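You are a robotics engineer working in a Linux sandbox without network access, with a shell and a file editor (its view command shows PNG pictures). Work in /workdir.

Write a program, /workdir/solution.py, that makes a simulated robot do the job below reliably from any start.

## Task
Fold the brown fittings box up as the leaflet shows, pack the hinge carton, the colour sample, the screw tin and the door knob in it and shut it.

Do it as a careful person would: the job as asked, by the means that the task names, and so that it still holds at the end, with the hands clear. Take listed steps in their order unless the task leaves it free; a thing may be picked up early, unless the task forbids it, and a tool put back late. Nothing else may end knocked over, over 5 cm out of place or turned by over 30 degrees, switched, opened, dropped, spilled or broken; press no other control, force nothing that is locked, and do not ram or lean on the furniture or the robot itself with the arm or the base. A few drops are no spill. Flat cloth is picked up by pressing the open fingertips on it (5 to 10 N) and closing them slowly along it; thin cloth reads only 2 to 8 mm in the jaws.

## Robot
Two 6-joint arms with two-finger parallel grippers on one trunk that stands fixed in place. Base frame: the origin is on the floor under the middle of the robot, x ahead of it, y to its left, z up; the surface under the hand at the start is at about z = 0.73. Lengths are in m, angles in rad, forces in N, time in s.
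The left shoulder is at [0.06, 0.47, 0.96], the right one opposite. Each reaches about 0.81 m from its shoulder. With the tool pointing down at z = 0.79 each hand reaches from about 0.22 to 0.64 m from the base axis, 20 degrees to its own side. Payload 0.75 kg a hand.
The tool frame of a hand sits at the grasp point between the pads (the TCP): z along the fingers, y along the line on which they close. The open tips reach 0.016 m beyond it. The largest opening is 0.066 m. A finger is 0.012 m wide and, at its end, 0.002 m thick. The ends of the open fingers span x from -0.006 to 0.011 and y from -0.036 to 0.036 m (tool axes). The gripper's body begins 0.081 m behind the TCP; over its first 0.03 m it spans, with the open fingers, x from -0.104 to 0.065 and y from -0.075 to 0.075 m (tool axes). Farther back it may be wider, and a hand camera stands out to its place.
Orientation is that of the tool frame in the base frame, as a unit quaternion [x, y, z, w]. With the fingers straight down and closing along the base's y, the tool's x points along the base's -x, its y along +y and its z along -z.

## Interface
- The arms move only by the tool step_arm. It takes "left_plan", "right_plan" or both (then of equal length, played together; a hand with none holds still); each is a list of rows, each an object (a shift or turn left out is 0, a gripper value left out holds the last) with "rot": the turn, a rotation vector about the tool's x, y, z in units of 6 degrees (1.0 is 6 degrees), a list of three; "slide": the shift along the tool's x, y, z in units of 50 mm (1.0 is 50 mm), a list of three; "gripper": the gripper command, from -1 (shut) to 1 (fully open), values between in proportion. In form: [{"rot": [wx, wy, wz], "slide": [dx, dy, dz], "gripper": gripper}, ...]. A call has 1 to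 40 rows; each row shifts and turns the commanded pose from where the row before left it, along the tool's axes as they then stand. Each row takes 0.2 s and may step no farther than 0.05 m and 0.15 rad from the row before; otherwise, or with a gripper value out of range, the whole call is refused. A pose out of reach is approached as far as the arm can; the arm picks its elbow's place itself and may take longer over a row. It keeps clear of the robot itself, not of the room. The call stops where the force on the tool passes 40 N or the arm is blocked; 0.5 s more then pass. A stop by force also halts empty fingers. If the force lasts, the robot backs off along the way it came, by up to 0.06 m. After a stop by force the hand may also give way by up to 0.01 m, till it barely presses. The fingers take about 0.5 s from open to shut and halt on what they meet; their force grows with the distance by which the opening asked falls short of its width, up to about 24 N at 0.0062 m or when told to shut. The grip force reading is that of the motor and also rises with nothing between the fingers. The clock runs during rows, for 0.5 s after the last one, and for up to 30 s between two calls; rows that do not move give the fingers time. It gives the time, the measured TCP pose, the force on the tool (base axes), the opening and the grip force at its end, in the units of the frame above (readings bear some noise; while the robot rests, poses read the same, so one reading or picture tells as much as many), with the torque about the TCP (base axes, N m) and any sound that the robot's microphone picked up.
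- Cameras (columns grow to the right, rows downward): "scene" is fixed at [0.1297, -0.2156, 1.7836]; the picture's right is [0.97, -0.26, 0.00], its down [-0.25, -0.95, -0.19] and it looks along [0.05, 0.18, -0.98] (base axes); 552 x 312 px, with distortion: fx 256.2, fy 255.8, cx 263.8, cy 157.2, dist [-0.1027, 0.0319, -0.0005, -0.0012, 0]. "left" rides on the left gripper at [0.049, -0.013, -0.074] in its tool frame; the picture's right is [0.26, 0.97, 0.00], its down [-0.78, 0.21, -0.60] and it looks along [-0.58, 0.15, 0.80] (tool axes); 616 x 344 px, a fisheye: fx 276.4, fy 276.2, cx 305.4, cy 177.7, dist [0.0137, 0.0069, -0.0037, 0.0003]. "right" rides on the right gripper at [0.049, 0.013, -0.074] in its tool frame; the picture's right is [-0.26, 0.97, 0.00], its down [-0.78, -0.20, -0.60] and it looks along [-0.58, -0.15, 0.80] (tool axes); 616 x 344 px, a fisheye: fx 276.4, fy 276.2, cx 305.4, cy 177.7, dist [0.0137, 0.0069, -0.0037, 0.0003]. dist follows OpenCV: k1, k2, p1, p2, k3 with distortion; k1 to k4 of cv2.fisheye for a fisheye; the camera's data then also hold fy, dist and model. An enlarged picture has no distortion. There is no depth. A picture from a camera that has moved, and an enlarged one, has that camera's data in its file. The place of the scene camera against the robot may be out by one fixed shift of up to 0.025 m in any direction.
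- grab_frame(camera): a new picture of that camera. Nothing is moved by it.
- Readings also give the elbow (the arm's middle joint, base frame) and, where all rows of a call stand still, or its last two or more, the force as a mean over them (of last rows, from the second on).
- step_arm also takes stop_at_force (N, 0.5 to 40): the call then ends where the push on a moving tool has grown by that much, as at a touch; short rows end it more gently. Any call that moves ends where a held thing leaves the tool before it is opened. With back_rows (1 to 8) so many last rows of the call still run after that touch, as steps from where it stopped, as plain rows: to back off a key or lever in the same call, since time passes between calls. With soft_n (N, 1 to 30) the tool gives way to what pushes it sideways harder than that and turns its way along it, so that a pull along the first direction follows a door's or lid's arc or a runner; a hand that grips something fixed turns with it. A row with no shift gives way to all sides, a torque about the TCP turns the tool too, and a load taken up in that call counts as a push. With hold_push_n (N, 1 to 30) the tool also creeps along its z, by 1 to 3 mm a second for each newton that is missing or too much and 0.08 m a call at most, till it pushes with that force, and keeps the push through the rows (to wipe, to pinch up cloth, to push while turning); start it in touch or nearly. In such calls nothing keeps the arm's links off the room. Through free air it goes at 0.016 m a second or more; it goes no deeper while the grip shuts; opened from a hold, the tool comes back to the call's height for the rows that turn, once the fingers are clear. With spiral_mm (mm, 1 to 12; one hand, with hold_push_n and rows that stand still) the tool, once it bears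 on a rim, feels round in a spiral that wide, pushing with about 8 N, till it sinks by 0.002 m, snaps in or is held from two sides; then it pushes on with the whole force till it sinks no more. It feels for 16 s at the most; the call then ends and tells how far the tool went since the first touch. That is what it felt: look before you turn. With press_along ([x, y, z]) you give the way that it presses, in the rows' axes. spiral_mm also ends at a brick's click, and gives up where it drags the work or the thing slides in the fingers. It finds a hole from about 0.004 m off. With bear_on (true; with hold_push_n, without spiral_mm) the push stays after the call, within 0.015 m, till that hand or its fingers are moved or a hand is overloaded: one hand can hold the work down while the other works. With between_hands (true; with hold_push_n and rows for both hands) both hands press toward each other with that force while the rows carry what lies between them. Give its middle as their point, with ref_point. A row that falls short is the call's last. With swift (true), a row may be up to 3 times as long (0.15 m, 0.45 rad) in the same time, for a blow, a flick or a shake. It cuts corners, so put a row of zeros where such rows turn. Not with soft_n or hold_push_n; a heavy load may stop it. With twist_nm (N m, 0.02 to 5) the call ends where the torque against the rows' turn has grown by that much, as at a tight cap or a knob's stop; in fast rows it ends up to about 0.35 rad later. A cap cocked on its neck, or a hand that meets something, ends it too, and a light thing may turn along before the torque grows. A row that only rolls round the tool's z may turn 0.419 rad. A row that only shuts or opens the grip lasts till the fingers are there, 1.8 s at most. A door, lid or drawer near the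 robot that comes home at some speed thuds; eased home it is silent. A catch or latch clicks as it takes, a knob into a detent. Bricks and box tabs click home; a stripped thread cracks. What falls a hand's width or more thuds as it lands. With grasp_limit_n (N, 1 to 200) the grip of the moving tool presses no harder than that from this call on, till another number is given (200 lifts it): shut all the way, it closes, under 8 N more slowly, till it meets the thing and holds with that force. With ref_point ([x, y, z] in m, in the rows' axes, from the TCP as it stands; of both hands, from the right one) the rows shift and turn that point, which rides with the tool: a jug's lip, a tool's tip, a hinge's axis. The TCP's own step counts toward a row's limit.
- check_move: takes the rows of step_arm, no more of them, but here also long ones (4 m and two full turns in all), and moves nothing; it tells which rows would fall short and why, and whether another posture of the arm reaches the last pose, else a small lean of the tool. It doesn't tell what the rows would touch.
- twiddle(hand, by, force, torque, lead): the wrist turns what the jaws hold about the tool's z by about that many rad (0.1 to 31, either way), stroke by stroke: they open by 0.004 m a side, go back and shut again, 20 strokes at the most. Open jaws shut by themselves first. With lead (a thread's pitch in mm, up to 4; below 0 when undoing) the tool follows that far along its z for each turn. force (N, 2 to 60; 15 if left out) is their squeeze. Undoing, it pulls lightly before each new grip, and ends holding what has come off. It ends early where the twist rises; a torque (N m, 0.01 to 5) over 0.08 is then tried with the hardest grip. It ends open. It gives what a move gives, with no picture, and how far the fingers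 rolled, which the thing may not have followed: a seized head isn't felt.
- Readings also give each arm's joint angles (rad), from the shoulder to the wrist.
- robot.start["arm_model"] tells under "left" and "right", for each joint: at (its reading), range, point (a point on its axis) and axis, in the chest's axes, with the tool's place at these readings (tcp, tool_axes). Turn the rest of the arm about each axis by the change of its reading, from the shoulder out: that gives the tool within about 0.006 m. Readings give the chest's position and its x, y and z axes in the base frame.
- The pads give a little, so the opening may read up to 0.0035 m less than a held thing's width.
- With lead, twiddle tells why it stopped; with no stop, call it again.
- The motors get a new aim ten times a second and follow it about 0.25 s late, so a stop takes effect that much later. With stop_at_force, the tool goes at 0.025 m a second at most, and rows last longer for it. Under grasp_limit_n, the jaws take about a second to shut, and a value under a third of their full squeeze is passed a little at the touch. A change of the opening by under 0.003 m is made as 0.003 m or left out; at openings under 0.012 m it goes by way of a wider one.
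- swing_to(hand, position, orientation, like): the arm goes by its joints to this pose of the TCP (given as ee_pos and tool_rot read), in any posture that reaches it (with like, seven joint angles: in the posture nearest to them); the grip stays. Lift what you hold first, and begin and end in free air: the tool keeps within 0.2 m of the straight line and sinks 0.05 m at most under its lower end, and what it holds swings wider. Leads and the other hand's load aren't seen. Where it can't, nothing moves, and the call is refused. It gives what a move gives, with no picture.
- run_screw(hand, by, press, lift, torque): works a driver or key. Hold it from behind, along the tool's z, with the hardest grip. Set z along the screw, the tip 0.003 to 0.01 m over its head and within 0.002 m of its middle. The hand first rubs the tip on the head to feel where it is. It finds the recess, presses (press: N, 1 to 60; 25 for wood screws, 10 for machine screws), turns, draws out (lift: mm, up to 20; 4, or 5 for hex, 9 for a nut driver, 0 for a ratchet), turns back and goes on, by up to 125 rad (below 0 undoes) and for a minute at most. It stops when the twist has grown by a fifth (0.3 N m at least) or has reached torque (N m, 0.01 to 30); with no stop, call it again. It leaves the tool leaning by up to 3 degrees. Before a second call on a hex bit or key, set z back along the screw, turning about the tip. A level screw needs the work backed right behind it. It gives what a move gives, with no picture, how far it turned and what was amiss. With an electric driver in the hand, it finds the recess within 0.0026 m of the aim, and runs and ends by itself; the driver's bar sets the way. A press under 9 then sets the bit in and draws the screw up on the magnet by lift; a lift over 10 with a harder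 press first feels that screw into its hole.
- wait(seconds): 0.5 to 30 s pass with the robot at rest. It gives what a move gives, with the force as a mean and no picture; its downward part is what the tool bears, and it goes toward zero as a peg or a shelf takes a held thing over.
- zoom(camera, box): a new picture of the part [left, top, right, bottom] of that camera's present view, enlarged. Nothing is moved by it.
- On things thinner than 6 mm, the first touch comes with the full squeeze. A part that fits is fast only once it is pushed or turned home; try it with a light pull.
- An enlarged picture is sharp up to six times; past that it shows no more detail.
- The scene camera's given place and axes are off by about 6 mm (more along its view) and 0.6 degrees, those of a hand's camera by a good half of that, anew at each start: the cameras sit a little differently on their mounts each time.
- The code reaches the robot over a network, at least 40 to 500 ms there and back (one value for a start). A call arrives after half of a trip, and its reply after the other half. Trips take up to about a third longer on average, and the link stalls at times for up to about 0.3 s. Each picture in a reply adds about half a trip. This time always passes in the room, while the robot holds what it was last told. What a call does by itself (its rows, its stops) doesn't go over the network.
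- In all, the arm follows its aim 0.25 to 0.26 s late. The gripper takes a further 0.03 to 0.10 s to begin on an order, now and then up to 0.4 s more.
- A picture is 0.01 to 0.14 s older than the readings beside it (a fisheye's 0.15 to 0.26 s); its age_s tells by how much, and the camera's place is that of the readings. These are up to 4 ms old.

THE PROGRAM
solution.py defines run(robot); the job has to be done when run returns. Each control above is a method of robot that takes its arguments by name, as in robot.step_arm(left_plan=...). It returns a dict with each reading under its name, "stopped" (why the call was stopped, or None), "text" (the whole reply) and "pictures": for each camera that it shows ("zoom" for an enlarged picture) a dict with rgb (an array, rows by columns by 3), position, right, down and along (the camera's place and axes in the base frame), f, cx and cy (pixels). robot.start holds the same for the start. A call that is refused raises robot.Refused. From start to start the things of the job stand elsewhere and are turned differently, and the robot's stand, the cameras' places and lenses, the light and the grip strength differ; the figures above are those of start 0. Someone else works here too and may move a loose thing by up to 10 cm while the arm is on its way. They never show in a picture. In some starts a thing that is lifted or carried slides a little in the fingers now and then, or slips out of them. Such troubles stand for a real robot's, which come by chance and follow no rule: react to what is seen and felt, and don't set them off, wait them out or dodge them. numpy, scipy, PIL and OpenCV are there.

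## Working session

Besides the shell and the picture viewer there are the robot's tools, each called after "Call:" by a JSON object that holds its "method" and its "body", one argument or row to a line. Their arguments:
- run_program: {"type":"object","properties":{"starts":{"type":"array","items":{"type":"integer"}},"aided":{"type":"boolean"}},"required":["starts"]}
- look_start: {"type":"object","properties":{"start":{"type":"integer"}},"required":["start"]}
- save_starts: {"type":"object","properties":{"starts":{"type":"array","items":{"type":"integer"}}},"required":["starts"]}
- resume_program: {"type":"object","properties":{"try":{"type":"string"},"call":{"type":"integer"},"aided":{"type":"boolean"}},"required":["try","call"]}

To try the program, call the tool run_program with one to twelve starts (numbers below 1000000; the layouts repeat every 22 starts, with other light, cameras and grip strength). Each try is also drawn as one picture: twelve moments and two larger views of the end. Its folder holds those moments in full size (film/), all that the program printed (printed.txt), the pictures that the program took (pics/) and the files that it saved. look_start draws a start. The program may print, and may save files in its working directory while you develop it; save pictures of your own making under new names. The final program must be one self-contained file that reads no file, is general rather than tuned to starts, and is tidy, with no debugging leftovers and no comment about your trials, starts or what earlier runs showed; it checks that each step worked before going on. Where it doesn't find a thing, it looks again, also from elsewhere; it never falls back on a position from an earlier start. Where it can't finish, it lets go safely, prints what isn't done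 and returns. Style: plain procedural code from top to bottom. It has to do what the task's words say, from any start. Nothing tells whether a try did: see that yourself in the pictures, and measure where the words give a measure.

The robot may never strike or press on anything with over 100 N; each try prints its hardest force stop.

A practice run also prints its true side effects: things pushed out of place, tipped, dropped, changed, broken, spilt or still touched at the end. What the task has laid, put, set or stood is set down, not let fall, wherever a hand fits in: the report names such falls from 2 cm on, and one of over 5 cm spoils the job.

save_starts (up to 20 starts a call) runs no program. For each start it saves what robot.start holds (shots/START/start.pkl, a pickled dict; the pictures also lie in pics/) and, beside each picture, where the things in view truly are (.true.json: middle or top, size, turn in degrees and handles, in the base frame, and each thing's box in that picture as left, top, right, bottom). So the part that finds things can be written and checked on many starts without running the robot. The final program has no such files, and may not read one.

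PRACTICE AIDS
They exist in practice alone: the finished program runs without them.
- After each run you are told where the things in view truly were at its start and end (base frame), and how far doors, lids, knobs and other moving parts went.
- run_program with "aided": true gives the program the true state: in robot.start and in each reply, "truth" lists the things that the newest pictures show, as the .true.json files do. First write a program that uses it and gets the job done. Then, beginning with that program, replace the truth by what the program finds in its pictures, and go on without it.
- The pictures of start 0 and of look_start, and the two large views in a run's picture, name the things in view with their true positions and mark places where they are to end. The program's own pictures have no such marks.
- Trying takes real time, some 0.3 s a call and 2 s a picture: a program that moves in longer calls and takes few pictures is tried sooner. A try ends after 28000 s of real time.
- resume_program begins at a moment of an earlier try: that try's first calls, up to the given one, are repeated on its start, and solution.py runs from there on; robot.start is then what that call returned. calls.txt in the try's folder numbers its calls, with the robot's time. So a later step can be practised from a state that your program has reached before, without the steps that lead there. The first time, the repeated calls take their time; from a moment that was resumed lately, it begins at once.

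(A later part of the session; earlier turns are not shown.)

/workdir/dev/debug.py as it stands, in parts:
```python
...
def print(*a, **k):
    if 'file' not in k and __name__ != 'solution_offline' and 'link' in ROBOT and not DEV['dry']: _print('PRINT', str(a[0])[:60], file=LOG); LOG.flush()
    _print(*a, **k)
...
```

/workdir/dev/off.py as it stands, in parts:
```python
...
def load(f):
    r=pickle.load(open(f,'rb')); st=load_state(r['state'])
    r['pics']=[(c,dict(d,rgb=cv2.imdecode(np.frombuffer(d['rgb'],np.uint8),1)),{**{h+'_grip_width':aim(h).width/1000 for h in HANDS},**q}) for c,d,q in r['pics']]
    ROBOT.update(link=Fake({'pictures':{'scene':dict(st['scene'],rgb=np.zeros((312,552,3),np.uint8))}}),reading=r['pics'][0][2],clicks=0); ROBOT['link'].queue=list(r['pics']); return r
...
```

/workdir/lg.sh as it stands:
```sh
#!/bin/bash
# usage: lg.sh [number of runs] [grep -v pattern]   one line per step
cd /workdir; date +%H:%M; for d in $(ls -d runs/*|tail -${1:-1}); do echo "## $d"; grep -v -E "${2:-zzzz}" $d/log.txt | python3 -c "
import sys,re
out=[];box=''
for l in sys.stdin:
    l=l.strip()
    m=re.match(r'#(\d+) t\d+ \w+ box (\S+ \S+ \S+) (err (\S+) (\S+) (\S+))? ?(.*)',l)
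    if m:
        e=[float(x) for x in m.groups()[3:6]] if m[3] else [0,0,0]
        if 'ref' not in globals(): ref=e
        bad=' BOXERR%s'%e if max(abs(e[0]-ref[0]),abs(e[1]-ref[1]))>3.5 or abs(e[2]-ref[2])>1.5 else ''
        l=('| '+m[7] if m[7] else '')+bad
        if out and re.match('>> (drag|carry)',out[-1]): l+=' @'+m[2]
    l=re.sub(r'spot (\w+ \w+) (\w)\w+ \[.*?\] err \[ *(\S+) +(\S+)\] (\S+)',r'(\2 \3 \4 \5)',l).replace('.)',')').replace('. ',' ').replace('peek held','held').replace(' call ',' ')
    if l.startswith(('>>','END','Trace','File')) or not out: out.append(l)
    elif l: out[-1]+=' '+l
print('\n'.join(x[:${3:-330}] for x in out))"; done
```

Call:
{"method": "run_program", "body": {
  "starts": [22,23,28,33],
  "aided": true
}}

```text
start 22: the program ran to its end; ended at 1284 s after 596 calls; force stops 1, the hardest at 40 N; side effects: none; picture: runs/067_start22/film.png
truly, at the start (base frame, m): brown fittings box middle [0.363, 0.109, 0.731], turned 170.0 degrees; hinge carton middle [0.381, -0.343, 0.741], turned -161.0 degrees; brown fittings box inside top [0.362, 0.107, 0.733], turned 170.0 degrees; colour sample middle [0.259, -0.364, 0.739], turned -144.0 degrees; screw tin middle [0.542, 0.311, 0.74], turned -99.0 degrees; door knob middle [0.316, 0.372, 0.741], turned 147.0 degrees; brown fittings box lid middle [0.326, -0.107, 0.731], turned to 0.0 degrees (shut 90.0, open 0.0); brown fittings box back wall middle [0.344, -0.002, 0.731], turned to -0.0 degrees (shut 90.0, open 0.0); brown fittings box wall top middle [0.386, 0.248, 0.731], turned to -0.0 degrees (shut 90.0, open 0.0); brown fittings box inner wall middle [0.391, 0.276, 0.731], turned to -0.0 degrees (shut 90.0, open 0.0); brown fittings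 box left lid wing middle [0.431, -0.128, 0.731], turned to 0.0 degrees (shut 90.0, open 0.0); brown fittings box front wall middle [0.381, 0.22, 0.731], turned to -0.0 degrees (shut 90.0, open 0.0); brown fittings box right lid wing middle [0.22, -0.093, 0.731], turned to 0.0 degrees (shut 90.0, open 0.0); brown fittings box left back ear middle [0.459, -0.021, 0.731], turned to 0.0 degrees (shut 90.0, open 0.0); brown fittings box lid flap middle [0.309, -0.208, 0.731], turned to 0.0 degrees (shut 90.0, open 0.0); brown fittings box right back ear middle [0.228, 0.018, 0.731], turned to 0.0 degrees (shut 90.0, open 0.0)
truly, at the end (base frame, m): brown fittings box middle [0.397, 0.099, 0.731], turned -178.0 degrees; hinge carton middle [0.431, 0.07, 0.744], turned 92.0 degrees; brown fittings box inside top [0.397, 0.097, 0.733], turned -178.0 degrees; colour sample middle [0.362, 0.061, 0.742], turned -87.0 degrees; screw tin middle [0.358, 0.125, 0.743], turned -123.0 degrees; door knob middle [0.427, 0.134, 0.744], turned 73.0 degrees; brown fittings box right lid wing middle [0.313, -0.062, 0.844], turned to 87.1 degrees (shut 90.0, open 0.0); brown fittings box lid flap middle [0.402, -0.107, 0.913], turned to 74.0 degrees (shut 90.0, open 0.0); brown fittings box right side middle [0.305, 0.097, 0.757], turned to 89.6 degrees (shut 90.0, open 0.0); brown fittings box lid middle [0.401, -0.074, 0.83], turned to 17.8 degrees (shut 90.0, open 0.0); brown fittings box wall top middle [0.395, 0.183, 0.783], turned to 86.6 degrees (shut 90.0, open 0.0); brown fittings box right back ear middle [0.336, 0.014, 0.757], turned to 89.3 degrees (shut 90.0, open 0.0); brown fittings box inner wall middle [0.395, 0.179, 0.758], turned to 92.6 degrees (shut 90.0, open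 0.0); brown fittings box front wall middle [0.394, 0.186, 0.757], turned to 89.4 degrees (shut 90.0, open 0.0)
truly, parts that move: brown fittings box lid turns from 90 (shut) to 0 (open) degrees: 0 at the start, -13.2 to 41.7 on the way, 17.8 at the end; brown fittings box back wall turns from 90 (shut) to 0 (open) degrees: -0 at the start, -0.8 to 90.7 on the way, 90.5 at the end; brown fittings box wall top turns from 90 (shut) to 0 (open) degrees: -0 at the start, -0 to 98.2 on the way, 86.6 at the end; brown fittings box inner wall turns from 90 (shut) to 0 (open) degrees: -0 at the start, -0 to 109.3 on the way, 92.6 at the end; brown fittings box left lid wing turns from 90 (shut) to 0 (open) degrees: 0 at the start, -0.1 to 144.3 on the way, 76.5 at the end; brown fittings box front wall turns from 90 (shut) to 0 (open) degrees: -0 at the start, -0 to 90.5 on the way, 89.4 at the end; brown fittings box right lid wing turns from 90 (shut) to 0 (open) degrees: 0 at the start, 0 to 146.4 on the way, 87.1 at the end; brown fittings box left back ear turns from 90 (shut) to 0 (open) degrees: 0 at the start, -55.6 to 152.4 on the way, 90.8 at the end
the colour sample slipped out of the fingers; looking again
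the left arm cannot reach where it has to go; looking again
a move was stopped: stopped in row 13 (left hand): the force on the tool passed its limit at 40 N (the readings are from after the stop); the commanded pose is now the measured one; looking again
Not done: the box is not to be seen.

start 23: the program ran to its end; ended at 1302 s after 581 calls; force stops 0; side effects: none; picture: runs/067_start23/film.png
truly, at the start (base frame, m): brown fittings box middle [0.42, -0.142, 0.731], turned -6.0 degrees; hinge carton middle [0.345, -0.581, 0.741], turned 133.0 degrees; brown fittings box inside top [0.42, -0.14, 0.733], turned -6.0 degrees; colour sample middle [0.445, -0.437, 0.739], turned -20.0 degrees; screw tin middle [0.317, 0.332, 0.74], turned -97.0 degrees; door knob middle [0.521, 0.244, 0.741], turned -120.0 degrees; brown fittings box left lid wing middle [0.336, 0.09, 0.731], turned to 0.0 degrees (shut 90.0, open 0.0); brown fittings box left back ear middle [0.315, -0.019, 0.731], turned to 0.0 degrees (shut 90.0, open 0.0); brown fittings box lid middle [0.442, 0.076, 0.731], turned to 0.0 degrees (shut 90.0, open 0.0); brown fittings box back wall middle [0.431, -0.03, 0.731], turned to -0.0 degrees (shut 90.0, open 0.0); brown fittings box lid flap middle [0.453, 0.178, 0.731], turned to 0.0 degrees (shut 90.0, open 0.0); brown fittings box inner wall middle [0.403, -0.311, 0.731], turned to -0.0 degrees (shut 90.0, open 0.0); brown fittings box wall top middle [0.406, -0.283, 0.731], turned to -0.0 degrees (shut 90.0, open 0.0); brown fittings box left side middle [0.303, -0.13, 0.731], turned to 0.0 degrees (shut 90.0, open 0.0); brown fittings box right lid wing middle [0.549, 0.068, 0.731], turned to 0.0 degrees (shut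 90.0, open 0.0); brown fittings box front wall middle [0.409, -0.254, 0.731], turned to -0.0 degrees (shut 90.0, open 0.0)
truly, at the end (base frame, m): brown fittings box inside top [0.392, -0.042, 0.733], turned 0.0 degrees; brown fittings box wall top middle [0.393, -0.127, 0.783], turned to 82.1 degrees (shut 90.0, open 0.0); brown fittings box front wall middle [0.393, -0.13, 0.757], turned to 89.5 degrees (shut 90.0, open 0.0); brown fittings box inner wall middle [0.393, -0.123, 0.758], turned to 97.0 degrees (shut 90.0, open 0.0); brown fittings box back wall middle [0.392, 0.044, 0.757], turned to 87.6 degrees (shut 90.0, open 0.0); brown fittings box lid flap middle [0.393, -0.118, 0.755], turned to 85.1 degrees (shut 90.0, open 0.0); brown fittings box left back ear middle [0.329, 0.04, 0.757], turned to 89.5 degrees (shut 90.0, open 0.0); brown fittings box lid middle [0.392, -0.036, 0.779], turned to 94.7 degrees (shut 90.0, open 0.0); brown fittings box left side middle [0.301, -0.044, 0.757], turned to 90.5 degrees (shut 90.0, open 0.0); brown fittings box left lid wing middle [0.305, -0.039, 0.759], turned to 88.1 degrees (shut 90.0, open 0.0); brown fittings box right side middle [0.484, -0.043, 0.757], turned to 89.7 degrees (shut 90.0, open 0.0); brown fittings box right lid wing middle [0.48, -0.038, 0.759], turned to 88.0 degrees (shut 90.0, open 0.0); leaflet middle [0.713, -0.088, 0.863], turned -99.0 degrees
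truly, parts that move: brown fittings box left lid wing turns from 90 (shut) to 0 (open) degrees: 0 at the start, 0 to 145.9 on the way, 88.1 at the end; brown fittings box left back ear turns from 90 (shut) to 0 (open) degrees: 0 at the start, -51.5 to 150.1 on the way, 89.5 at the end; brown fittings box lid turns from 90 (shut) to 0 (open) degrees: 0 at the start, -11.2 to 94.7 on the way, 94.7 at the end; brown fittings box back wall turns from 90 (shut) to 0 (open) degrees: -0 at the start, -0.7 to 90.5 on the way, 87.6 at the end; brown fittings box lid flap turns from 90 (shut) to 0 (open) degrees: 0 at the start, -19.5 to 102.7 on the way, 85.1 at the end; brown fittings box inner wall turns from 90 (shut) to 0 (open) degrees: -0 at the start, -0 to 108.9 on the way, 97 at the end; brown fittings box wall top turns from 90 (shut) to 0 (open) degrees: -0 at the start, -0 to 98.1 on the way, 82.1 at the end; brown fittings box left side turns from 90 (shut) to 0 (open) degrees: 0 at the start, 0 to 152.6 on the way, 90.5 at the end

start 28: the program ran to its end; ended at 1262 s after 545 calls; force stops 1, the hardest at 40 N; side effects: none; picture: runs/067_start28/film.png
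truly, at the start (base frame, m): brown fittings box middle [0.47, -0.011, 0.731], turned 13.0 degrees; hinge carton middle [0.512, -0.386, 0.741], turned 114.0 degrees; brown fittings box inside top [0.469, -0.01, 0.733], turned 13.0 degrees; colour sample middle [0.38, -0.342, 0.739], turned -96.0 degrees; screw tin middle [0.292, 0.396, 0.74], turned -64.0 degrees; door knob middle [0.388, 0.434, 0.741], turned 66.0 degrees; brown fittings box left front ear middle [0.381, -0.148, 0.731], turned to -0.0 degrees (shut 90.0, open 0.0); brown fittings box left side middle [0.356, -0.038, 0.731], turned to 0.0 degrees (shut 90.0, open 0.0); brown fittings box front wall middle [0.495, -0.121, 0.731], turned to -0.0 degrees (shut 90.0, open 0.0); brown fittings box wall top middle [0.502, -0.149, 0.731], turned to -0.0 degrees (shut 90.0, open 0.0); brown fittings box left back ear middle [0.33, 0.071, 0.731], turned to 0.0 degrees (shut 90.0, open 0.0); brown fittings box left lid wing middle [0.315, 0.181, 0.731], turned to 0.0 degrees (shut 90.0, open 0.0); brown fittings box inner wall middle [0.508, -0.177, 0.731], turned to -0.0 degrees (shut 90.0, open 0.0); brown fittings box back wall middle [0.444, 0.098, 0.731], turned to -0.0 degrees (shut 90.0, open 0.0); brown fittings box lid middle [0.42, 0.202, 0.731], turned to 0.0 degrees (shut 90.0, open 0.0); brown fittings box lid flap middle [0.397, 0.302, 0.731], turned to 0.0 degrees (shut 90.0, open 0.0)
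truly, at the end (base frame, m): brown fittings box middle [0.391, -0.093, 0.731], turned 2.0 degrees; hinge carton middle [0.426, -0.115, 0.744], turned -88.0 degrees; brown fittings box inside top [0.391, -0.091, 0.733], turned 2.0 degrees; colour sample middle [0.355, -0.121, 0.742], turned -88.0 degrees; screw tin middle [0.355, -0.055, 0.743], turned 48.0 degrees; door knob middle [0.426, -0.055, 0.744], turned -83.0 degrees; brown fittings box left lid wing middle [0.299, 0.054, 0.849], turned to 87.4 degrees (shut 90.0, open 0.0); brown fittings box lid flap middle [0.386, 0.097, 0.921], turned to 78.4 degrees (shut 90.0, open 0.0); brown fittings box left side middle [0.3, -0.095, 0.757], turned to 89.5 degrees (shut 90.0, open 0.0); brown fittings box lid middle [0.386, 0.072, 0.836], turned to 19.1 degrees (shut 90.0, open 0.0); brown fittings box wall top middle [0.394, -0.176, 0.783], turned to 86.3 degrees (shut 90.0, open 0.0); brown fittings box left back ear middle [0.326, -0.011, 0.757], turned to 89.3 degrees (shut 90.0, open 0.0); brown fittings box inner wall middle [0.394, -0.172, 0.758], turned to 92.9 degrees (shut 90.0, open 0.0); brown fittings box front wall middle [0.394, -0.18, 0.757], turned to 89.4 degrees (shut 90.0, open 0.0)
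truly, parts that move: brown fittings box left front ear turns from 90 (shut) to 0 (open) degrees: -0 at the start, -39.5 to 150.7 on the way, 89.6 at the end; brown fittings box left side turns from 90 (shut) to 0 (open) degrees: 0 at the start, 0 to 149.5 on the way, 89.5 at the end; brown fittings box front wall turns from 90 (shut) to 0 (open) degrees: -0 at the start, -0 to 90.5 on the way, 89.4 at the end; brown fittings box wall top turns from 90 (shut) to 0 (open) degrees: -0 at the start, -0 to 98.4 on the way, 86.3 at the end; brown fittings box left back ear turns from 90 (shut) to 0 (open) degrees: 0 at the start, -39.5 to 149.8 on the way, 89.3 at the end; brown fittings box left lid wing turns from 90 (shut) to 0 (open) degrees: 0 at the start, 0 to 146.8 on the way, 87.4 at the end; brown fittings box inner wall turns from 90 (shut) to 0 (open) degrees: -0 at the start, -0 to 109.3 on the way, 92.9 at the end; brown fittings box back wall turns from 90 (shut) to 0 (open) degrees: -0 at the start, -0.7 to 90.6 on the way, 41.2 at the end
a move was stopped: stopped in row 13 (right hand): the force on the tool passed its limit at 40 N (the readings are from after the stop); the commanded pose is now the measured one; looking again
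Not done: the box is not to be seen.

start 33: the program ran to its end; ended at 23 s after 12 calls; force stops 0; side effects: none; picture: runs/067_start33/film.png
truly, at the start (base frame, m): brown fittings box middle [0.319, -0.029, 0.731], turned 179.0 degrees; hinge carton middle [0.384, -0.436, 0.741], turned -152.0 degrees; brown fittings box inside top [0.319, -0.031, 0.733], turned 179.0 degrees; colour sample middle [0.27, -0.468, 0.739], turned 53.0 degrees; screw tin middle [0.638, 0.087, 0.74], turned -122.0 degrees; door knob middle [0.301, 0.352, 0.741], turned -16.0 degrees; brown fittings box left lid wing middle [0.423, -0.253, 0.731], turned to 0.0 degrees (shut 90.0, open 0.0); brown fittings box lid middle [0.316, -0.249, 0.731], turned to 0.0 degrees (shut 90.0, open 0.0); brown fittings box front wall middle [0.32, 0.083, 0.731], turned to -0.0 degrees (shut 90.0, open 0.0); brown fittings box wall top middle [0.32, 0.112, 0.731], turned to -0.0 degrees (shut 90.0, open 0.0); brown fittings box lid flap middle [0.315, -0.351, 0.731], turned to 0.0 degrees (shut 90.0, open 0.0); brown fittings box left front ear middle [0.437, 0.082, 0.731], turned to -0.0 degrees (shut 90.0, open 0.0); brown fittings box inner wall middle [0.321, 0.14, 0.731], turned to -0.0 degrees (shut 90.0, open 0.0); brown fittings box left back ear middle [0.434, -0.142, 0.731], turned to 0.0 degrees (shut 90.0, open 0.0); brown fittings box back wall middle [0.317, -0.142, 0.731], turned to -0.0 degrees (shut 90.0, open 0.0); brown fittings box left side middle [0.436, -0.031, 0.731], turned to 0.0 degrees (shut 90.0, open 0.0)
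truly, at the end (base frame, m): brown fittings box middle [0.319, -0.029, 0.731], turned 179.0 degrees; hinge carton middle [0.384, -0.436, 0.741], turned -152.0 degrees; brown fittings box inside top [0.319, -0.031, 0.733], turned 179.0 degrees; colour sample middle [0.27, -0.468, 0.739], turned 53.0 degrees; screw tin middle [0.638, 0.087, 0.74], turned -122.0 degrees; door knob middle [0.301, 0.352, 0.741], turned -16.0 degrees; brown fittings box right back ear middle [0.2, -0.14, 0.731], turned to 0.0 degrees (shut 90.0, open 0.0); brown fittings box right lid wing middle [0.209, -0.251, 0.731], turned to 0.0 degrees (shut 90.0, open 0.0); brown fittings box right front ear middle [0.203, 0.084, 0.731], turned to -0.0 degrees (shut 90.0, open 0.0); brown fittings box right side middle [0.201, -0.028, 0.731], turned to -0.0 degrees (shut 90.0, open 0.0); brown fittings box lid middle [0.316, -0.249, 0.731], turned to 0.0 degrees (shut 90.0, open 0.0); brown fittings box back wall middle [0.317, -0.142, 0.731], turned to -0.0 degrees (shut 90.0, open 0.0); brown fittings box inner wall middle [0.321, 0.14, 0.731], turned to -0.0 degrees (shut 90.0, open 0.0); brown fittings box wall top middle [0.32, 0.112, 0.731], turned to -0.0 degrees (shut 90.0, open 0.0); brown fittings box front wall middle [0.32, 0.083, 0.731], turned to -0.0 degrees (shut 90.0, open 0.0); brown fittings box lid flap middle [0.315, -0.351, 0.731], turned to 0.0 degrees (shut 90.0, open 0.0)
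truly, parts that move: brown fittings box left lid wing turns from 90 (shut) to 0 (open) degrees: 0 at the start, 0 to 0 on the way, 0 at the end; brown fittings box lid turns from 90 (shut) to 0 (open) degrees: 0 at the start, 0 to 0 on the way, 0 at the end; brown fittings box front wall turns from 90 (shut) to 0 (open) degrees: -0 at the start, -0 to -0 on the way, -0 at the end; brown fittings box wall top turns from 90 (shut) to 0 (open) degrees: -0 at the start, -0 to -0 on the way, -0 at the end; brown fittings box lid flap turns from 90 (shut) to 0 (open) degrees: 0 at the start, 0 to 0 on the way, 0 at the end; brown fittings box left front ear turns from 90 (shut) to 0 (open) degrees: -0 at the start, -0 to -0 on the way, -0 at the end; brown fittings box inner wall turns from 90 (shut) to 0 (open) degrees: -0 at the start, -0 to -0 on the way, -0 at the end; brown fittings box left back ear turns from 90 (shut) to 0 (open) degrees: 0 at the start, 0 to 0 on the way, 0 at the end
Not done: the flat box is not to be found.
```

```bash
cd /workdir && ./lg.sh 4 'zzzz' 260 | cut -c1-260
```

```text
08:12
## runs/067_start22
(s 5 -4 0) (s 2 -4 0) (s 3 -1 2) (s 2 1 0)
>> park_hingecarton 32 t59 (r 3 -3 -1) (r 4 -2 -1) (r 3 -2 -1)
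>> park_doorknob 53 t96 (l 4 -3 0) (l 4 -2 0) (l 5 -3 0)
>> drag_blank 71 t128  @366 106 80.2  @392 40 87.5
>> fold_side_-1 84 t149 | ns=0(0.3) | ns=0(0.2) | ns=0(1.2) | ns=21(19.1) | nbe=-20(-19.9) ns=91(89.2) nfe=-20(-20.0)
>> fold_side_1 147 t271 | fs=12(13.9) | fbe=-29(-29.4) ffe=-30(-29.4) fs=92(91.2)
>> fold_ear_1_1 181 t339 | ffe=92(90.2)
>> fold_ear_-1_1 199 t381 | nfe=89(88.9)
>> fold_ear_1_-1 218 t429 | fbe=92(90.8)
>> fold_ear_-1_-1 234 t469 | nbe=92(89.3)
>> raise_front 250 t513 | fw=46(44.9)
>> bend_wall_top 269 t553 | wt=37(32.2) fw=36(38.1)
>> roll_front_over 287 t593 | wt=37(32.2) | iw=45(40.8) fw=52(51.5)
>> roll_front_over 305 t633 | iw=45(40.8) !! 323 ['heard: click, click'] | wt=86(92.4) iw=93(86.8) fw=91(89.5)
>> carry_box 332 t688 | wt=86(92.4) iw=93(86.8) @397 37 88.6 | wt=86(91.6) iw=93(87.6) @391 35 92.0
>> raise_back 346 t716 | wt=86(91.6) iw=93(87.6) | lid=-2(-0.7) bw=34(33.4) wt=86(90.5) iw=93(88.7)
>> fold_wing_1 365 t772 | wt=85(90.5) iw=93(88.7) nfe=86(89.6) | wt=85(91.0) nfe=86(89.6) | bw=35(35.2) wt=86(90.0) iw=93(89.2) fw=87(85.8)
>> fold_wing_-1 387 t844 | wt=85(90.0) iw=93(89.2) | wt=85(90.3) | bw=33(34.7) nw=87(87.2) flap=0(-6.4)
>> fold_flap 408 t906 | wt=85(89.4) flap=0(-6.4) | bw=31(31.4) flap=69(60.8)
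>> pack_hingecarton 426 t955 (r 3 -2 -1) (r 2 -3 -1) (r 4 -1.8 -1)
>> pack_coloursample 450 t1005 (r 3 -2 0) (r 3 -2 0) PRINT the colour sample slipped out of the fingers; looking again (s 2 1 1)
>> pack_coloursample 465 t1032 (r 2 -2 -2) (r 2 -2 -2) (r 4.3 -0.7 1)
>> pack_screwtin 486 t1074 (l 4 -5 0) (l 3 -4 0) (l 2.2 -3.4 0)
>> pack_doorknob 506 t1108 (l 5 -2 0) (l 4 -2 0) (l 3.9 -3.9 0)
>> shut_lid 530 t1148 | lid=30(29.5) bw=90(90.6) PRINT the left arm cannot reach where it has to go; looking again | lid=14(16.6) bw=47(44.6) nfe=85(89.6)
>> carry_box 550 t1188 | wt=84(88.5) nfe=85(89.6) @389 76 89.9 | nfe=85(89.6) @392 34 93.0
>> shut_lid 565 t1222 | lid=40(39.6) bw=90(90.7) nbe=88(95.5) !! 582 ['stopped in row 13 (left hand):  at 40 N  ['fold:1732', 'shut_lid:1696'] [ 2 -2  1.] [ 3  2 -0.] PRINT a move was stopped: stopped in row 13 (left hand): the force look failed the box is not
END t1284 calls 596 cpu 43
## runs/067_start23
(s 4 -5 0) (s 0 -7 0) (s -6 -3 -1) (s -5 -1 -1)
>> park_coloursample 32 t61 (r -4 -3 -1) (r -4 -3 -1) (r -3 -4 -1)
>> park_screwtin 50 t100 (l 6 -4 0) (l 5 -3 0) (l 5 -4 0)
>> park_doorknob 71 t137 (l 4 -8 0) (l 2 -7 0) (l 3 -8 0)
>> drag_blank 91 t176  @419 -146 263.7  @402 -43 -90.6
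>> fold_side_-1 104 t199 | ns=0(0.2) | ns=15(15.9) | nbe=-28(-27.3) ns=92(91.0) nfe=-27(-27.3)
>> drag_blank 148 t287  @410 -39 -87.2  @395 -37 -90.3
>> fold_side_1 161 t309 | fs=10(10.5) | ffe=-10(-9.8) fs=87(85.5) fbe=-11(-9.8)
>> fold_ear_1_1 197 t380 | ffe=90(89.5)
>> fold_ear_-1_1 215 t424 | nfe=91(89.3)
>> fold_ear_1_-1 233 t471 | fbe=93(90.9)
>> fold_ear_-1_-1 250 t514 | nbe=90(89.5)
>> raise_front 268 t561 | fw=45(43.9)
>> bend_wall_top 286 t601 | wt=42(38.7) fw=33(34.3)
>> roll_front_over 304 t642 | fw=52(51.4)
>> roll_front_over 322 t684 !! 342 ['heard: click, click'] | fw=90(89.5)
>> carry_box 350 t741  @384 -45 -97.1  @391 -37 -91.8
>> raise_back 365 t772 | lid=0(-0.7) bw=32(32.5) iw=92(97.7) wt=85(81.4)
>> fold_wing_1 384 t828 | iw=92(97.7) | iw=92(98.4) | bw=32(34.2) flap=0(-4.5) iw=92(97.5) fw=84(84.5)
>> fold_wing_-1 406 t901 | flap=0(-4.5) iw=92(97.5) | flap=0(-4.5) iw=92(98.4) | nw=87(86.9) bw=31(33.7) flap=0(-7.3) iw=92(97.2)
>> carry_box 427 t961 | flap=0(-7.3) iw=91(97.2) @391 -55 -89.6 | flap=0(-7.3) iw=91(97.2) @393 -36 -91.5
>> fold_flap 441 t990 | flap=0(-7.3) iw=91(97.2) | bw=31(31.1) flap=62(60.1) iw=91(97.1)
>> pack_hingecarton 459 t1046 (r -4 -4 -1) (r -5 -3 -1) (r -0.1 -2.7 -2) | iw=91(97.1)
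>> pack_coloursample 483 t1094 (r -3 -4 -1) (r -3 -4 -1) spot colour sample right [355.5 -64 ] err [-0.5 -2 ] -1 | iw=91(97.1)
>> pack_screwtin 506 t1139 (l 6 -3 0) (l 7 -3 0) spot screw tin left [355.9  -6 ] err [-1.1 -5 ] 0 | iw=91(97.1)
>> pack_doorknob 530 t1184 (l 4 -7 0) (l 3 -8 0) spot door knob left [430.2   1 ] err [ 0.2 -5 ] 0 | iw=91(97.1)
>> shut_lid 554 t1233 | iw=91(97.1) | lid=48(50.8) bw=94(90.5) iw=91(97.1) | lid=94(94.7) bw=87(87.6) flap=55(85.1) iw=91(97.0) ns=95(90.5)
END t1301 calls 581 cpu 38
## runs/067_start28
(s 5 6 0) (s 1 -4 0) (s -1 -2 0) (s -2 0 0)
>> park_hingecarton 32 t64 (r -1 -1 0) (r -1 -2 0) (r -2 -2 -1)
>> park_coloursample 54 t112 (r -1 -1 0) (r -1 -1 0) (r -1 -3 0)
>> drag_blank 77 t157  @470 -14 283.0  @404 -43 -86.2
>> drag_blank 90 t179  @404 -43 -86.1  @397 -34 -90.8
>> fold_side_-1 103 t201 | ns=0(0.2) | ns=21(20.4) | nfe=-20(-20.4) ns=89(88.9) nbe=-20(-20.4)
>> fold_side_1 144 t290 | fs=15(16.7) | ffe=-29(-29.3) fs=92(91.4) fbe=-29(-29.3)
>> fold_ear_1_1 178 t363 | ffe=91(88.9)
>> fold_ear_-1_1 194 t405 | nfe=93(89.8)
>> fold_ear_1_-1 210 t452 | fbe=90(90.5)
>> fold_ear_-1_-1 229 t497 | nbe=89(89.3)
>> raise_front 245 t543 | fw=45(43.6)
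>> bend_wall_top 263 t584 | fw=39(38.6) wt=34(32.6)
>> roll_front_over 280 t627 | fw=51(51.3) iw=45(40.3)
>> roll_front_over 298 t668 | wt=50(54.6) iw=45(40.3) !! 318 ['heard: click, click'] | fw=86(89.5) wt=85(90.9) iw=93(88.3)
>> raise_back 326 t728 | wt=84(90.9) iw=93(88.3) | wt=85(90.0) bw=35(32.9) lid=-3(-0.6)
>> fold_wing_1 345 t785 | wt=84(90.0) | wt=84(90.4) | wt=84(90.3) bw=35(34.5) flap=0(-4.3) fw=85(84.7)
>> fold_wing_-1 367 t859 | wt=83(90.3) flap=0(-4.3) | wt=83(90.6) flap=0(-4.3) | wt=84(89.7) nw=89(87.5) bw=35(34.8) flap=0(-6.7)
>> fold_flap 388 t925 | wt=83(89.7) flap=0(-6.7) | wt=84(89.2) bw=34(31.9) flap=68(60.6)
>> pack_hingecarton 406 t982 (r -1 -1 -1) (r -2 -1 -1) (r 0.4 -1.7 0) | wt=84(89.2) flap=67(60.6)
>> pack_coloursample 429 t1025 (r -1 -2 0) (r 0 -2 0) (r -0.3 -0.4 0) | wt=84(89.2)
>> pack_screwtin 452 t1068 (l 3 -3 0) (l 2 -3 0) (l 0.1 -0.6 0) | wt=85(89.2)
>> pack_doorknob 473 t1116 (l 2 -3 0) (l 1 -5 0) (l -0.6 -3.4 0)
>> carry_box 497 t1166 | wt=84(89.2) @391 -50 -90.6  @392 -36 -92.1
>> shut_lid 513 t1194 | bw=91(90.6) lid=40(39.3) !! 531 ['stopped in row 13 (right hand):  at 40 N  ['fold:1732', 'shut_lid:1696'] [2 2 0.] [1 0 1.] PRINT a move was stopped: stopped in row 13 (right hand): the forc look failed the box is not to be seen look f
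END t1262 calls 545 cpu 35
## runs/067_start33
PRINT Not done: the flat box is not to be found.
END t23 calls 12 cpu 5
```

```bash
cd /workdir && sed -n 1690,1700p solution.py; cat m.py; ls runs/067_start28 | head -80 | tr '\n' ' '; ls runs/067_start28/pics | tail -20 | tr '\n' ' '; tail -30 runs/067_start28/calls.txt | cut -c1-150
```

```text
    lid = angle_of("back wall", "lid") - 88
    move({front: [above(astride_flap(lid, 45, 39), 35)]}, pace=15)
    settle(front)
    move({front: [astride_flap(lid, *grasp) for grasp in (
        (45, 39), (60, 35), (70, 31), (80, 28), (90, 25), (100, 23), (108, 22), (116, 22))]}, pace=8, closing=4, still=2)
    angles = steps(lid, 81, 12)
    move({front: [astride_flap(angle, 114, 22) for angle in angles],
          back: [astride_hinge(max(66, angle - 6)) for angle in angles]}, still=1)
    move({front: [jaws((82, 66), lid_face(82, 23)), jaws((98, 68), lid_face(83, 23))]}, pace=5, turning=5, closing=5)
    move({front: [jaws((100, 66 - 14 * t), lid_face(83 + 8 * t, 23)) for t in steps(0, 1, 6)],
          back: [astride_hinge(75 + 13 * t) for t in steps(0, 1, 6)]})
import sys,glob,os
from tools import *
run=sorted(glob.glob('runs/*'))[-1] if not os.path.isdir('runs/'+sys.argv[1]) else 'runs/'+sys.argv[1]
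a=[x for x in sys.argv[1:] if not os.path.isdir('runs/'+x)]
f=sorted(glob.glob(run+'/pics/*.png'),key=lambda s:int(os.path.basename(s).split('_')[0])); f=[x for x in f if not os.path.basename(x).startswith('000')]
f=eval('f['+a[0]+']'); cols=int(a[1]) if len(a)>1 else 3; fx=float(a[2]) if len(a)>2 else 0.9
mont(f,'view/a.png',cols,fx); print(run,len(f))
calls.txt film film.png log.txt pics printed.txt rec_001_calib.pkl rec_002_calib.pkl rec_003_calib.pkl rec_004_calib.pkl rec_005_calib.pkl rec_006_calib.pkl rec_007_calib.pkl rec_008_calib.pkl rec_009_calib.pkl rec_010_calib.pkl rec_011_calib.pkl rec_012_calib.pkl rec_013_calib.pkl rec_014_calib.pkl rec_015_calib.pkl rec_016_calib.pkl rec_017_item.pkl rec_018_item.pkl rec_019_item.pkl rec_020_item.pkl rec_021_item.pkl rec_022_item.pkl rec_023_item.pkl rec_024_item.pkl rec_025_look.pkl rec_026_look.pkl rec_027_look.pkl rec_028_look.pkl rec_029_look.pkl rec_030_look.pkl rec_031_look.pkl rec_032_look.pkl rec_033_look.pkl rec_034_look.pkl rec_035_look.pkl rec_036_look.pkl rec_037_look.pkl rec_038_look.pkl rec_039_look.pkl rec_040_look.pkl rec_041_look.pkl rec_042_look.pkl rec_043_look.pkl rec_044_look.pkl rec_045_look.pkl rec_046_look.pkl rec_047_look.pkl rec_048_look.pkl rec_049_look.pkl rec_050_look.pkl rec_051_look.pkl rec_052_look.pkl rec_053_look.pkl rec_054_look.pkl rec_055_look.pkl rec_056_look.pkl rec_057_look.pkl rec_058_look.pkl rec_059_look.pkl rec_060_look.pkl rec_061_look.pkl rec_062_item.pkl rec_063_item.pkl rec_064_item.pkl rec_065_look.pkl rec_066_item.pkl rec_067_item.pkl rec_068_item.pkl rec_069_look.pkl rec_070_item.pkl rec_071_item.pkl rec_072_item.pkl rec_073_look.pkl rec_074_item.pkl 581_zoom.json 581_zoom.png 582_left.json 582_left.png 583_right.json 583_right.png 584_zoom.json 584_zoom.png 594_zoom.json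 594_zoom.png 595_left.json 595_left.png 596_right.json 596_right.png 597_zoom.json 597_zoom.png 599_zoom.json 599_zoom.png 600_zoom.json 600_zoom.png 516 1202.8 s grab_frame
517 1203.4 s grab_frame
518 1206.2 s step_arm
519 1209.2 s step_arm
520 1212.5 s step_arm
521 1214.3 s step_arm
522 1220.7 s step_arm
523 1221.1 s zoom
524 1221.6 s grab_frame
525 1222.2 s grab_frame
526 1222.8 s zoom
527 1225.3 s step_arm
528 1226.3 s step_arm
529 1227.4 s step_arm
530 1232.1 s step_arm
531 1235.3 s step_arm
532 1236.7 s step_arm
533 1240.2 s step_arm
534 1242.3 s step_arm
535 1248.4 s step_arm
536 1248.8 s zoom
537 1249.5 s grab_frame
538 1250.0 s grab_frame
539 1250.5 s zoom
540 1255.3 s step_arm
541 1255.7 s zoom
542 1256.2 s zoom
543 1258.2 s step_arm
544 1259.7 s step_arm
545 1261.5 s step_arm
```

View /workdir/runs/067_start28/film.png

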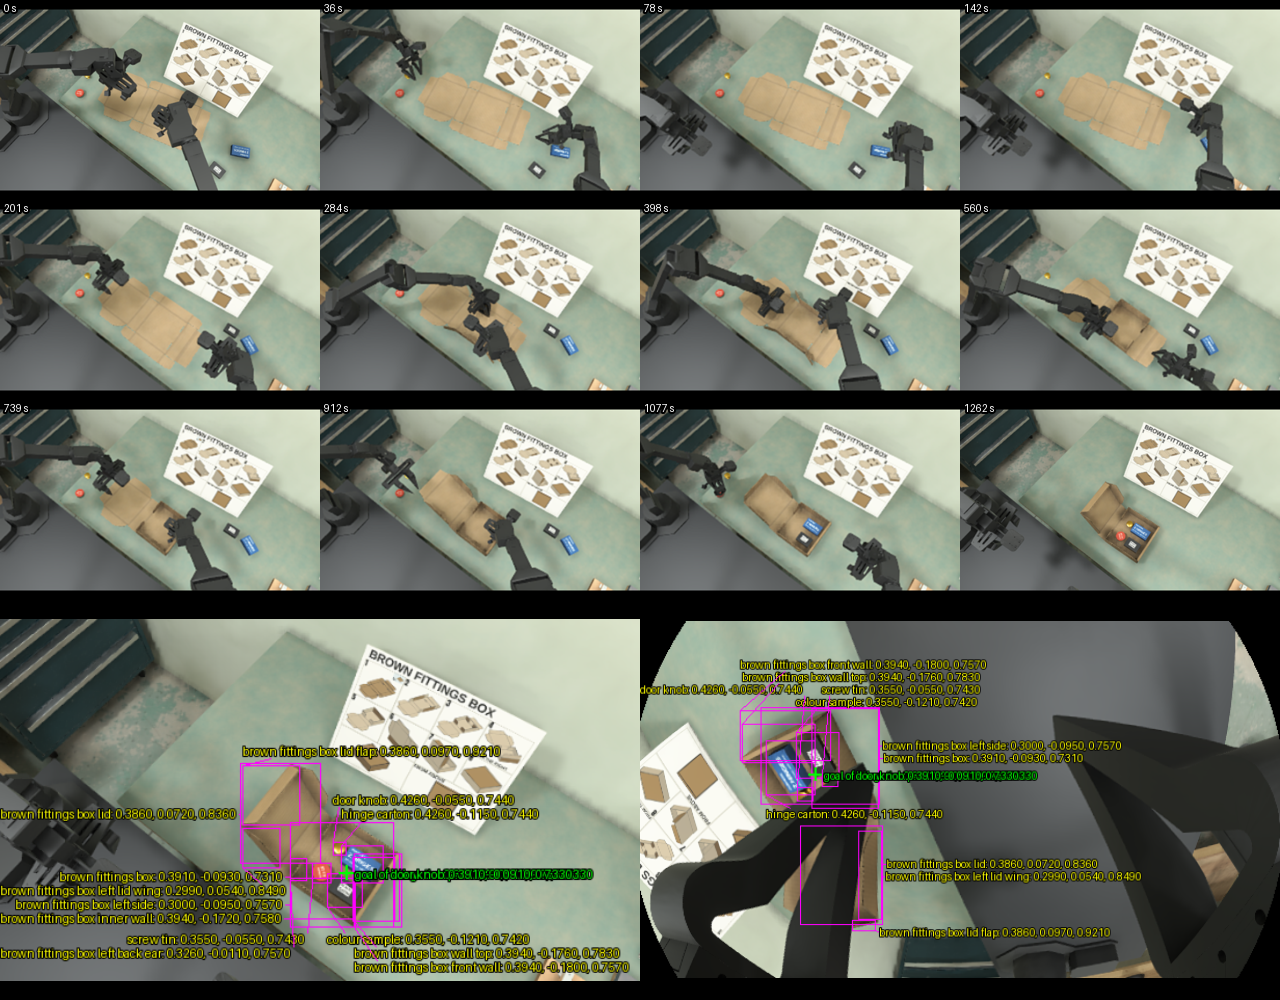

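```bash
cd /workdir && ls runs/067_start28/pics/*.png | sed 's/.*\///' | tail -16 | tr '\n' ' '; python3 m.py 067_start28 '-13:-4' 3 0.7; sed -n '/shut_lid/,$p' runs/067_start28/log.txt; sed -n '/shut_lid/,$p' runs/067_start22/log.txt;  sed -n '/shut_lid/,$p' runs/067_start23/log.txt
```

```text
568_zoom.png 569_left.png 570_right.png 573_zoom.png 574_left.png 575_right.png 581_zoom.png 582_left.png 583_right.png 584_zoom.png 594_zoom.png 595_left.png 596_right.png 597_zoom.png 599_zoom.png 600_zoom.png runs/067_start28 9
>> shut_lid call 513 t1194
#517 t1202 look box 392 -37 -92.2 err 0.2 -4.2 -0.2 
#526 t1221 look box 390 -55 -91.4 err -1.2 -2.4 -0.4 bw=91(90.6) lid=40(39.3)
   !! 531 ['stopped in row 13 (right hand):  at 40 N  ['fold:1732', 'shut_lid:1696'] [2. 2. 0.] [1. 0. 1.]
PRINT a move was stopped: stopped in row 13 (right hand): the forc
   look failed the box is not to be seen
   look failed the box is not to be seen
PRINT Not done: the box is not to be seen.
END t1262 calls 545 cpu 35
>> shut_lid call 530 t1148
#534 t1156 look box 388 45 90.3 err 3.4 -1.3 0.3 
#543 t1174 look box 387 74 89.9 err 2.4 -2.0 -0.1 lid=30(29.5) bw=90(90.6)
PRINT the left arm cannot reach where it has to go; looking again
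#550 t1188 look box 389 75 90.0 err 4.1 -3.0 -0.0 lid=14(16.6) bw=47(44.6) nfe=85(89.6)
>> carry_box call 550 t1188
#554 t1199 look box 389 76 89.9 err 4.1 -2.2 -0.1 wt=84(88.5) nfe=85(89.6)
#565 t1222 look box 392 34 93.0 err 3.6 -3.2 -0.0 nfe=85(89.6)
>> shut_lid call 565 t1222
#569 t1230 look box 391 35 93.0 err 2.7 -2.5 -0.0 
#578 t1248 look box 396 56 92.4 err 2.0 -2.1 -0.6 lid=40(39.6) bw=90(90.7) nbe=88(95.5)
   !! 582 ['stopped in row 13 (left hand):  at 40 N  ['fold:1732', 'shut_lid:1696'] [ 2. -2.  1.] [ 3.  2. -0.]
PRINT a move was stopped: stopped in row 13 (left hand): the force
   look failed the box is not to be seen
   look failed the box is not to be seen
PRINT Not done: the box is not to be seen.
END t1284 calls 596 cpu 43
>> shut_lid call 554 t1233
#558 t1241 look box 391 -40 -91.5 err 0.0 -3.9 -0.5 iw=91(97.1)
#566 t1259 look box 391 -44 -91.3 err -0.4 -2.2 -0.3 lid=48(50.8) bw=94(90.5) iw=91(97.1)
#581 t1301 look box 390 -47 -90.3 err -1.6 -3.6 -0.3 lid=94(94.7) bw=87(87.6) flap=55(85.1) iw=91(97.0) ns=95(90.5)
END t1301 calls 581 cpu 38
```

View /workdir/view/a.png

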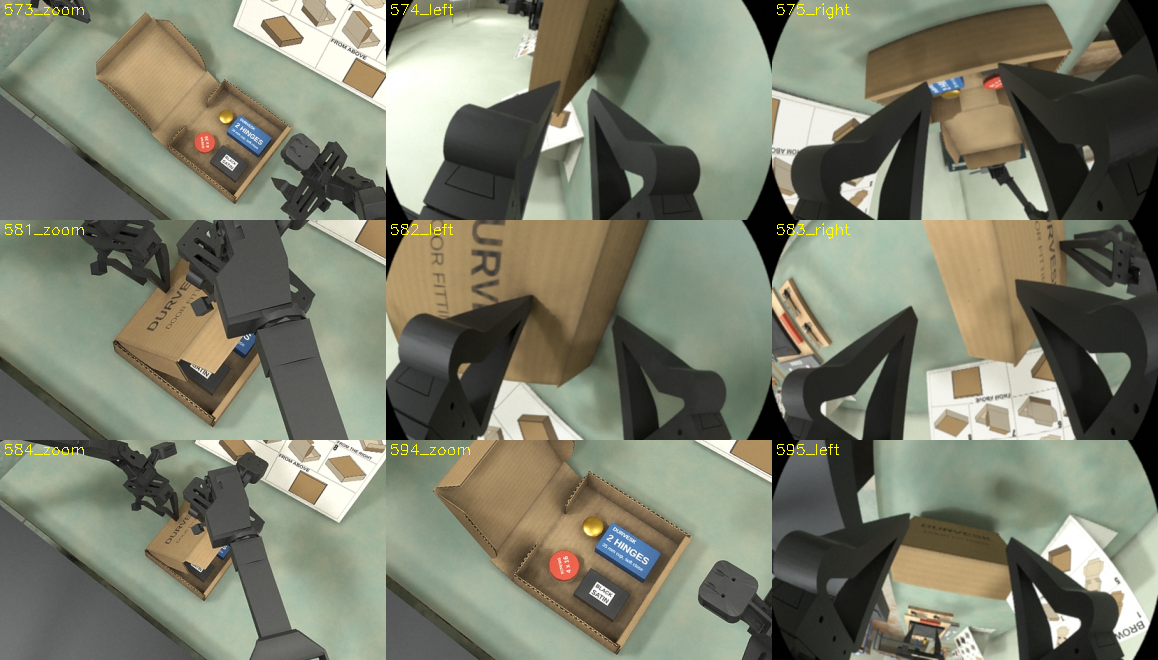

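```bash
cd /workdir && python3 m.py 067_start33 '0:4' 2 0.9; cat runs/067_start33/calls.txt
```

```text
runs/067_start33 4
1 4.6 s step_arm
2 4.7 s zoom
3 6.4 s zoom
4 10.9 s step_arm
5 11.1 s zoom
6 12.7 s zoom
7 17.3 s step_arm
8 17.4 s zoom
9 19.1 s zoom
10 20.2 s step_arm
11 21.5 s step_arm
12 23.1 s step_arm
```

View /workdir/view/a.png

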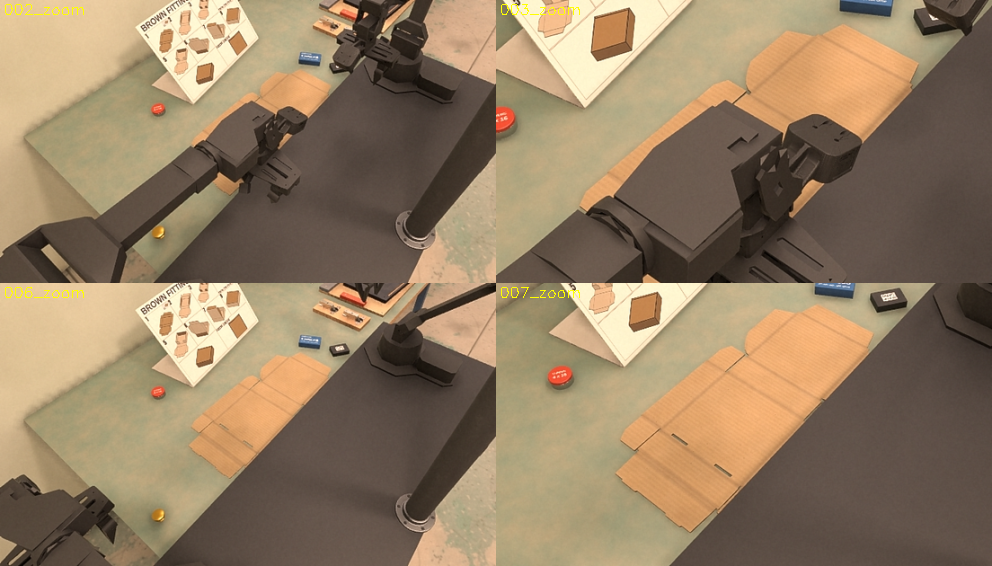

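```bash
cd /workdir && ls shots | tr '\n' ' '; python3 - <<'P'
import json,glob,numpy as np
for k in sorted(int(x.split('/')[1]) for x in glob.glob('shots/*')):
    j=json.load(open(f'shots/{k}/pics/000_scene.json')); print(k,np.round(j['position'],2),np.round(j['along'],2),round(j['f']))
for r in sorted(glob.glob('runs/067*')):
    j=json.load(open(f'{r}/pics/000_scene.json')); print(r,np.round(j['position'],2),np.round(j['along'],2),round(j['f']))
P
```

```text
0 1 10 11 12 13 14 15 16 17 18 19 2 20 21 22 23 3 4 5 6 7 8 9 0 [ 0.13 -0.22  1.78] [ 0.05  0.18 -0.98] 256
1 [ 0.18 -0.04  1.82] [ 0.21 -0.06 -0.98] 402
2 [0.14 0.07 1.81] [ 0.23 -0.03 -0.97] 402
3 [ 0.27 -0.06  1.81] [ 0.23  0.07 -0.97] 384
4 [0.2  0.18 1.77] [ 0.24 -0.22 -0.95] 263
5 [ 0.24 -0.28  1.76] [ 0.06  0.19 -0.98] 287
6 [0.09 0.12 1.77] [ 0.33 -0.12 -0.94] 384
7 [0.19 0.2  1.77] [ 0.15 -0.28 -0.95] 370
8 [0.21 0.07 1.79] [ 0.1  -0.16 -0.98] 232
9 [ 0.16 -0.02  1.81] [ 0.19  0.01 -0.98] 359
10 [ 0.13 -0.1   1.86] [ 0.27  0.03 -0.96] 369
11 [-0.3  -1.69  2.28] [ 0.28  0.71 -0.64] 402
12 [ 0.2  -0.11  1.8 ] [ 0.24  0.01 -0.97] 402
13 [ 0.18 -0.11  1.81] [ 0.19  0.06 -0.98] 261
14 [ 0.08 -0.59  1.6 ] [ 0.31  0.47 -0.83] 327
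15 [-0.04  0.04  2.15] [ 0.32  0.   -0.95] 402
16 [0.26 0.28 1.76] [ 0.04 -0.25 -0.97] 230
17 [-0.04  0.    2.06] [ 0.36  0.01 -0.93] 402
18 [ 0.1  -0.04  1.8 ] [ 0.17 -0.1  -0.98] 297
19 [ 0.23 -0.18  1.8 ] [ 0.24  0.17 -0.95] 322
20 [0.2  0.08 1.76] [ 0.23 -0.16 -0.96] 346
21 [ 0.12 -0.18  1.84] [ 0.22 -0.03 -0.97] 284
22 [0.09 0.1  1.79] [ 0.09 -0.15 -0.99] 274
23 [0.21 0.13 1.8 ] [ 0.18 -0.19 -0.97] 322
runs/067_start22 [0.09 0.1  1.79] [ 0.09 -0.15 -0.99] 274
runs/067_start23 [0.21 0.13 1.8 ] [ 0.18 -0.19 -0.97] 322
runs/067_start28 [ 0.1  -0.19  1.75] [ 0.33  0.25 -0.91] 393
runs/067_start33 [-0.16  0.4   1.58] [ 0.39 -0.51 -0.76] 328
```

Call:
{"method": "save_starts", "body": {
  "starts": [24,25,26,27,29,30,31,32,33,34,35,36,37,38,39,40,41,42,43,44]
}}

```text
shots/24: start.pkl, pics/000_scene.true.json, pics/000_right.true.json, pics/000_left.true.json
shots/25: start.pkl, pics/000_scene.true.json, pics/000_right.true.json, pics/000_left.true.json
shots/26: start.pkl, pics/000_scene.true.json, pics/000_right.true.json, pics/000_left.true.json
shots/27: start.pkl, pics/000_scene.true.json, pics/000_right.true.json, pics/000_left.true.json
shots/29: start.pkl, pics/000_scene.true.json, pics/000_right.true.json, pics/000_left.true.json
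shots/30: start.pkl, pics/000_scene.true.json, pics/000_right.true.json, pics/000_left.true.json
shots/31: start.pkl, pics/000_scene.true.json, pics/000_right.true.json, pics/000_left.true.json
shots/32: start.pkl, pics/000_scene.true.json, pics/000_right.true.json, pics/000_left.true.json
shots/33: start.pkl, pics/000_scene.true.json, pics/000_right.true.json, pics/000_left.true.json
shots/34: start.pkl, pics/000_scene.true.json, pics/000_right.true.json, pics/000_left.true.json
shots/35: start.pkl, pics/000_scene.true.json, pics/000_right.true.json, pics/000_left.true.json
shots/36: start.pkl, pics/000_scene.true.json, pics/000_right.true.json, pics/000_left.true.json
shots/37: start.pkl, pics/000_scene.true.json, pics/000_right.true.json, pics/000_left.true.json
shots/38: start.pkl, pics/000_scene.true.json, pics/000_right.true.json, pics/000_left.true.json
shots/39: start.pkl, pics/000_scene.true.json, pics/000_right.true.json, pics/000_left.true.json
shots/40: start.pkl, pics/000_scene.true.json, pics/000_right.true.json, pics/000_left.true.json
shots/41: start.pkl, pics/000_scene.true.json, pics/000_right.true.json, pics/000_left.true.json
shots/42: start.pkl, pics/000_scene.true.json, pics/000_right.true.json, pics/000_left.true.json
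shots/43: start.pkl, pics/000_scene.true.json, pics/000_right.true.json, pics/000_left.true.json
shots/44: start.pkl, pics/000_scene.true.json, pics/000_right.true.json, pics/000_left.true.json
```

Call:
{"method": "save_starts", "body": {
  "starts": [45,46,47,48,49,50,51,52,53,54,55,56,57,58,59,60,61,62,63,64]
}}

```text
shots/45: start.pkl, pics/000_scene.true.json, pics/000_right.true.json, pics/000_left.true.json
shots/46: start.pkl, pics/000_scene.true.json, pics/000_right.true.json, pics/000_left.true.json
shots/47: start.pkl, pics/000_scene.true.json, pics/000_right.true.json, pics/000_left.true.json
shots/48: start.pkl, pics/000_scene.true.json, pics/000_right.true.json, pics/000_left.true.json
shots/49: start.pkl, pics/000_scene.true.json, pics/000_right.true.json, pics/000_left.true.json
shots/50: start.pkl, pics/000_scene.true.json, pics/000_right.true.json, pics/000_left.true.json
shots/51: start.pkl, pics/000_scene.true.json, pics/000_right.true.json, pics/000_left.true.json
shots/52: start.pkl, pics/000_scene.true.json, pics/000_right.true.json, pics/000_left.true.json
shots/53: start.pkl, pics/000_scene.true.json, pics/000_right.true.json, pics/000_left.true.json
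shots/54: start.pkl, pics/000_scene.true.json, pics/000_right.true.json, pics/000_left.true.json
shots/55: start.pkl, pics/000_scene.true.json, pics/000_right.true.json, pics/000_left.true.json
shots/56: start.pkl, pics/000_scene.true.json, pics/000_right.true.json, pics/000_left.true.json
shots/57: start.pkl, pics/000_scene.true.json, pics/000_right.true.json, pics/000_left.true.json
shots/58: start.pkl, pics/000_scene.true.json, pics/000_right.true.json, pics/000_left.true.json
shots/59: start.pkl, pics/000_scene.true.json, pics/000_right.true.json, pics/000_left.true.json
shots/60: start.pkl, pics/000_scene.true.json, pics/000_right.true.json, pics/000_left.true.json
shots/61: start.pkl, pics/000_scene.true.json, pics/000_right.true.json, pics/000_left.true.json
shots/62: start.pkl, pics/000_scene.true.json, pics/000_right.true.json, pics/000_left.true.json
shots/63: start.pkl, pics/000_scene.true.json, pics/000_right.true.json, pics/000_left.true.json
shots/64: start.pkl, pics/000_scene.true.json, pics/000_right.true.json, pics/000_left.true.json
```

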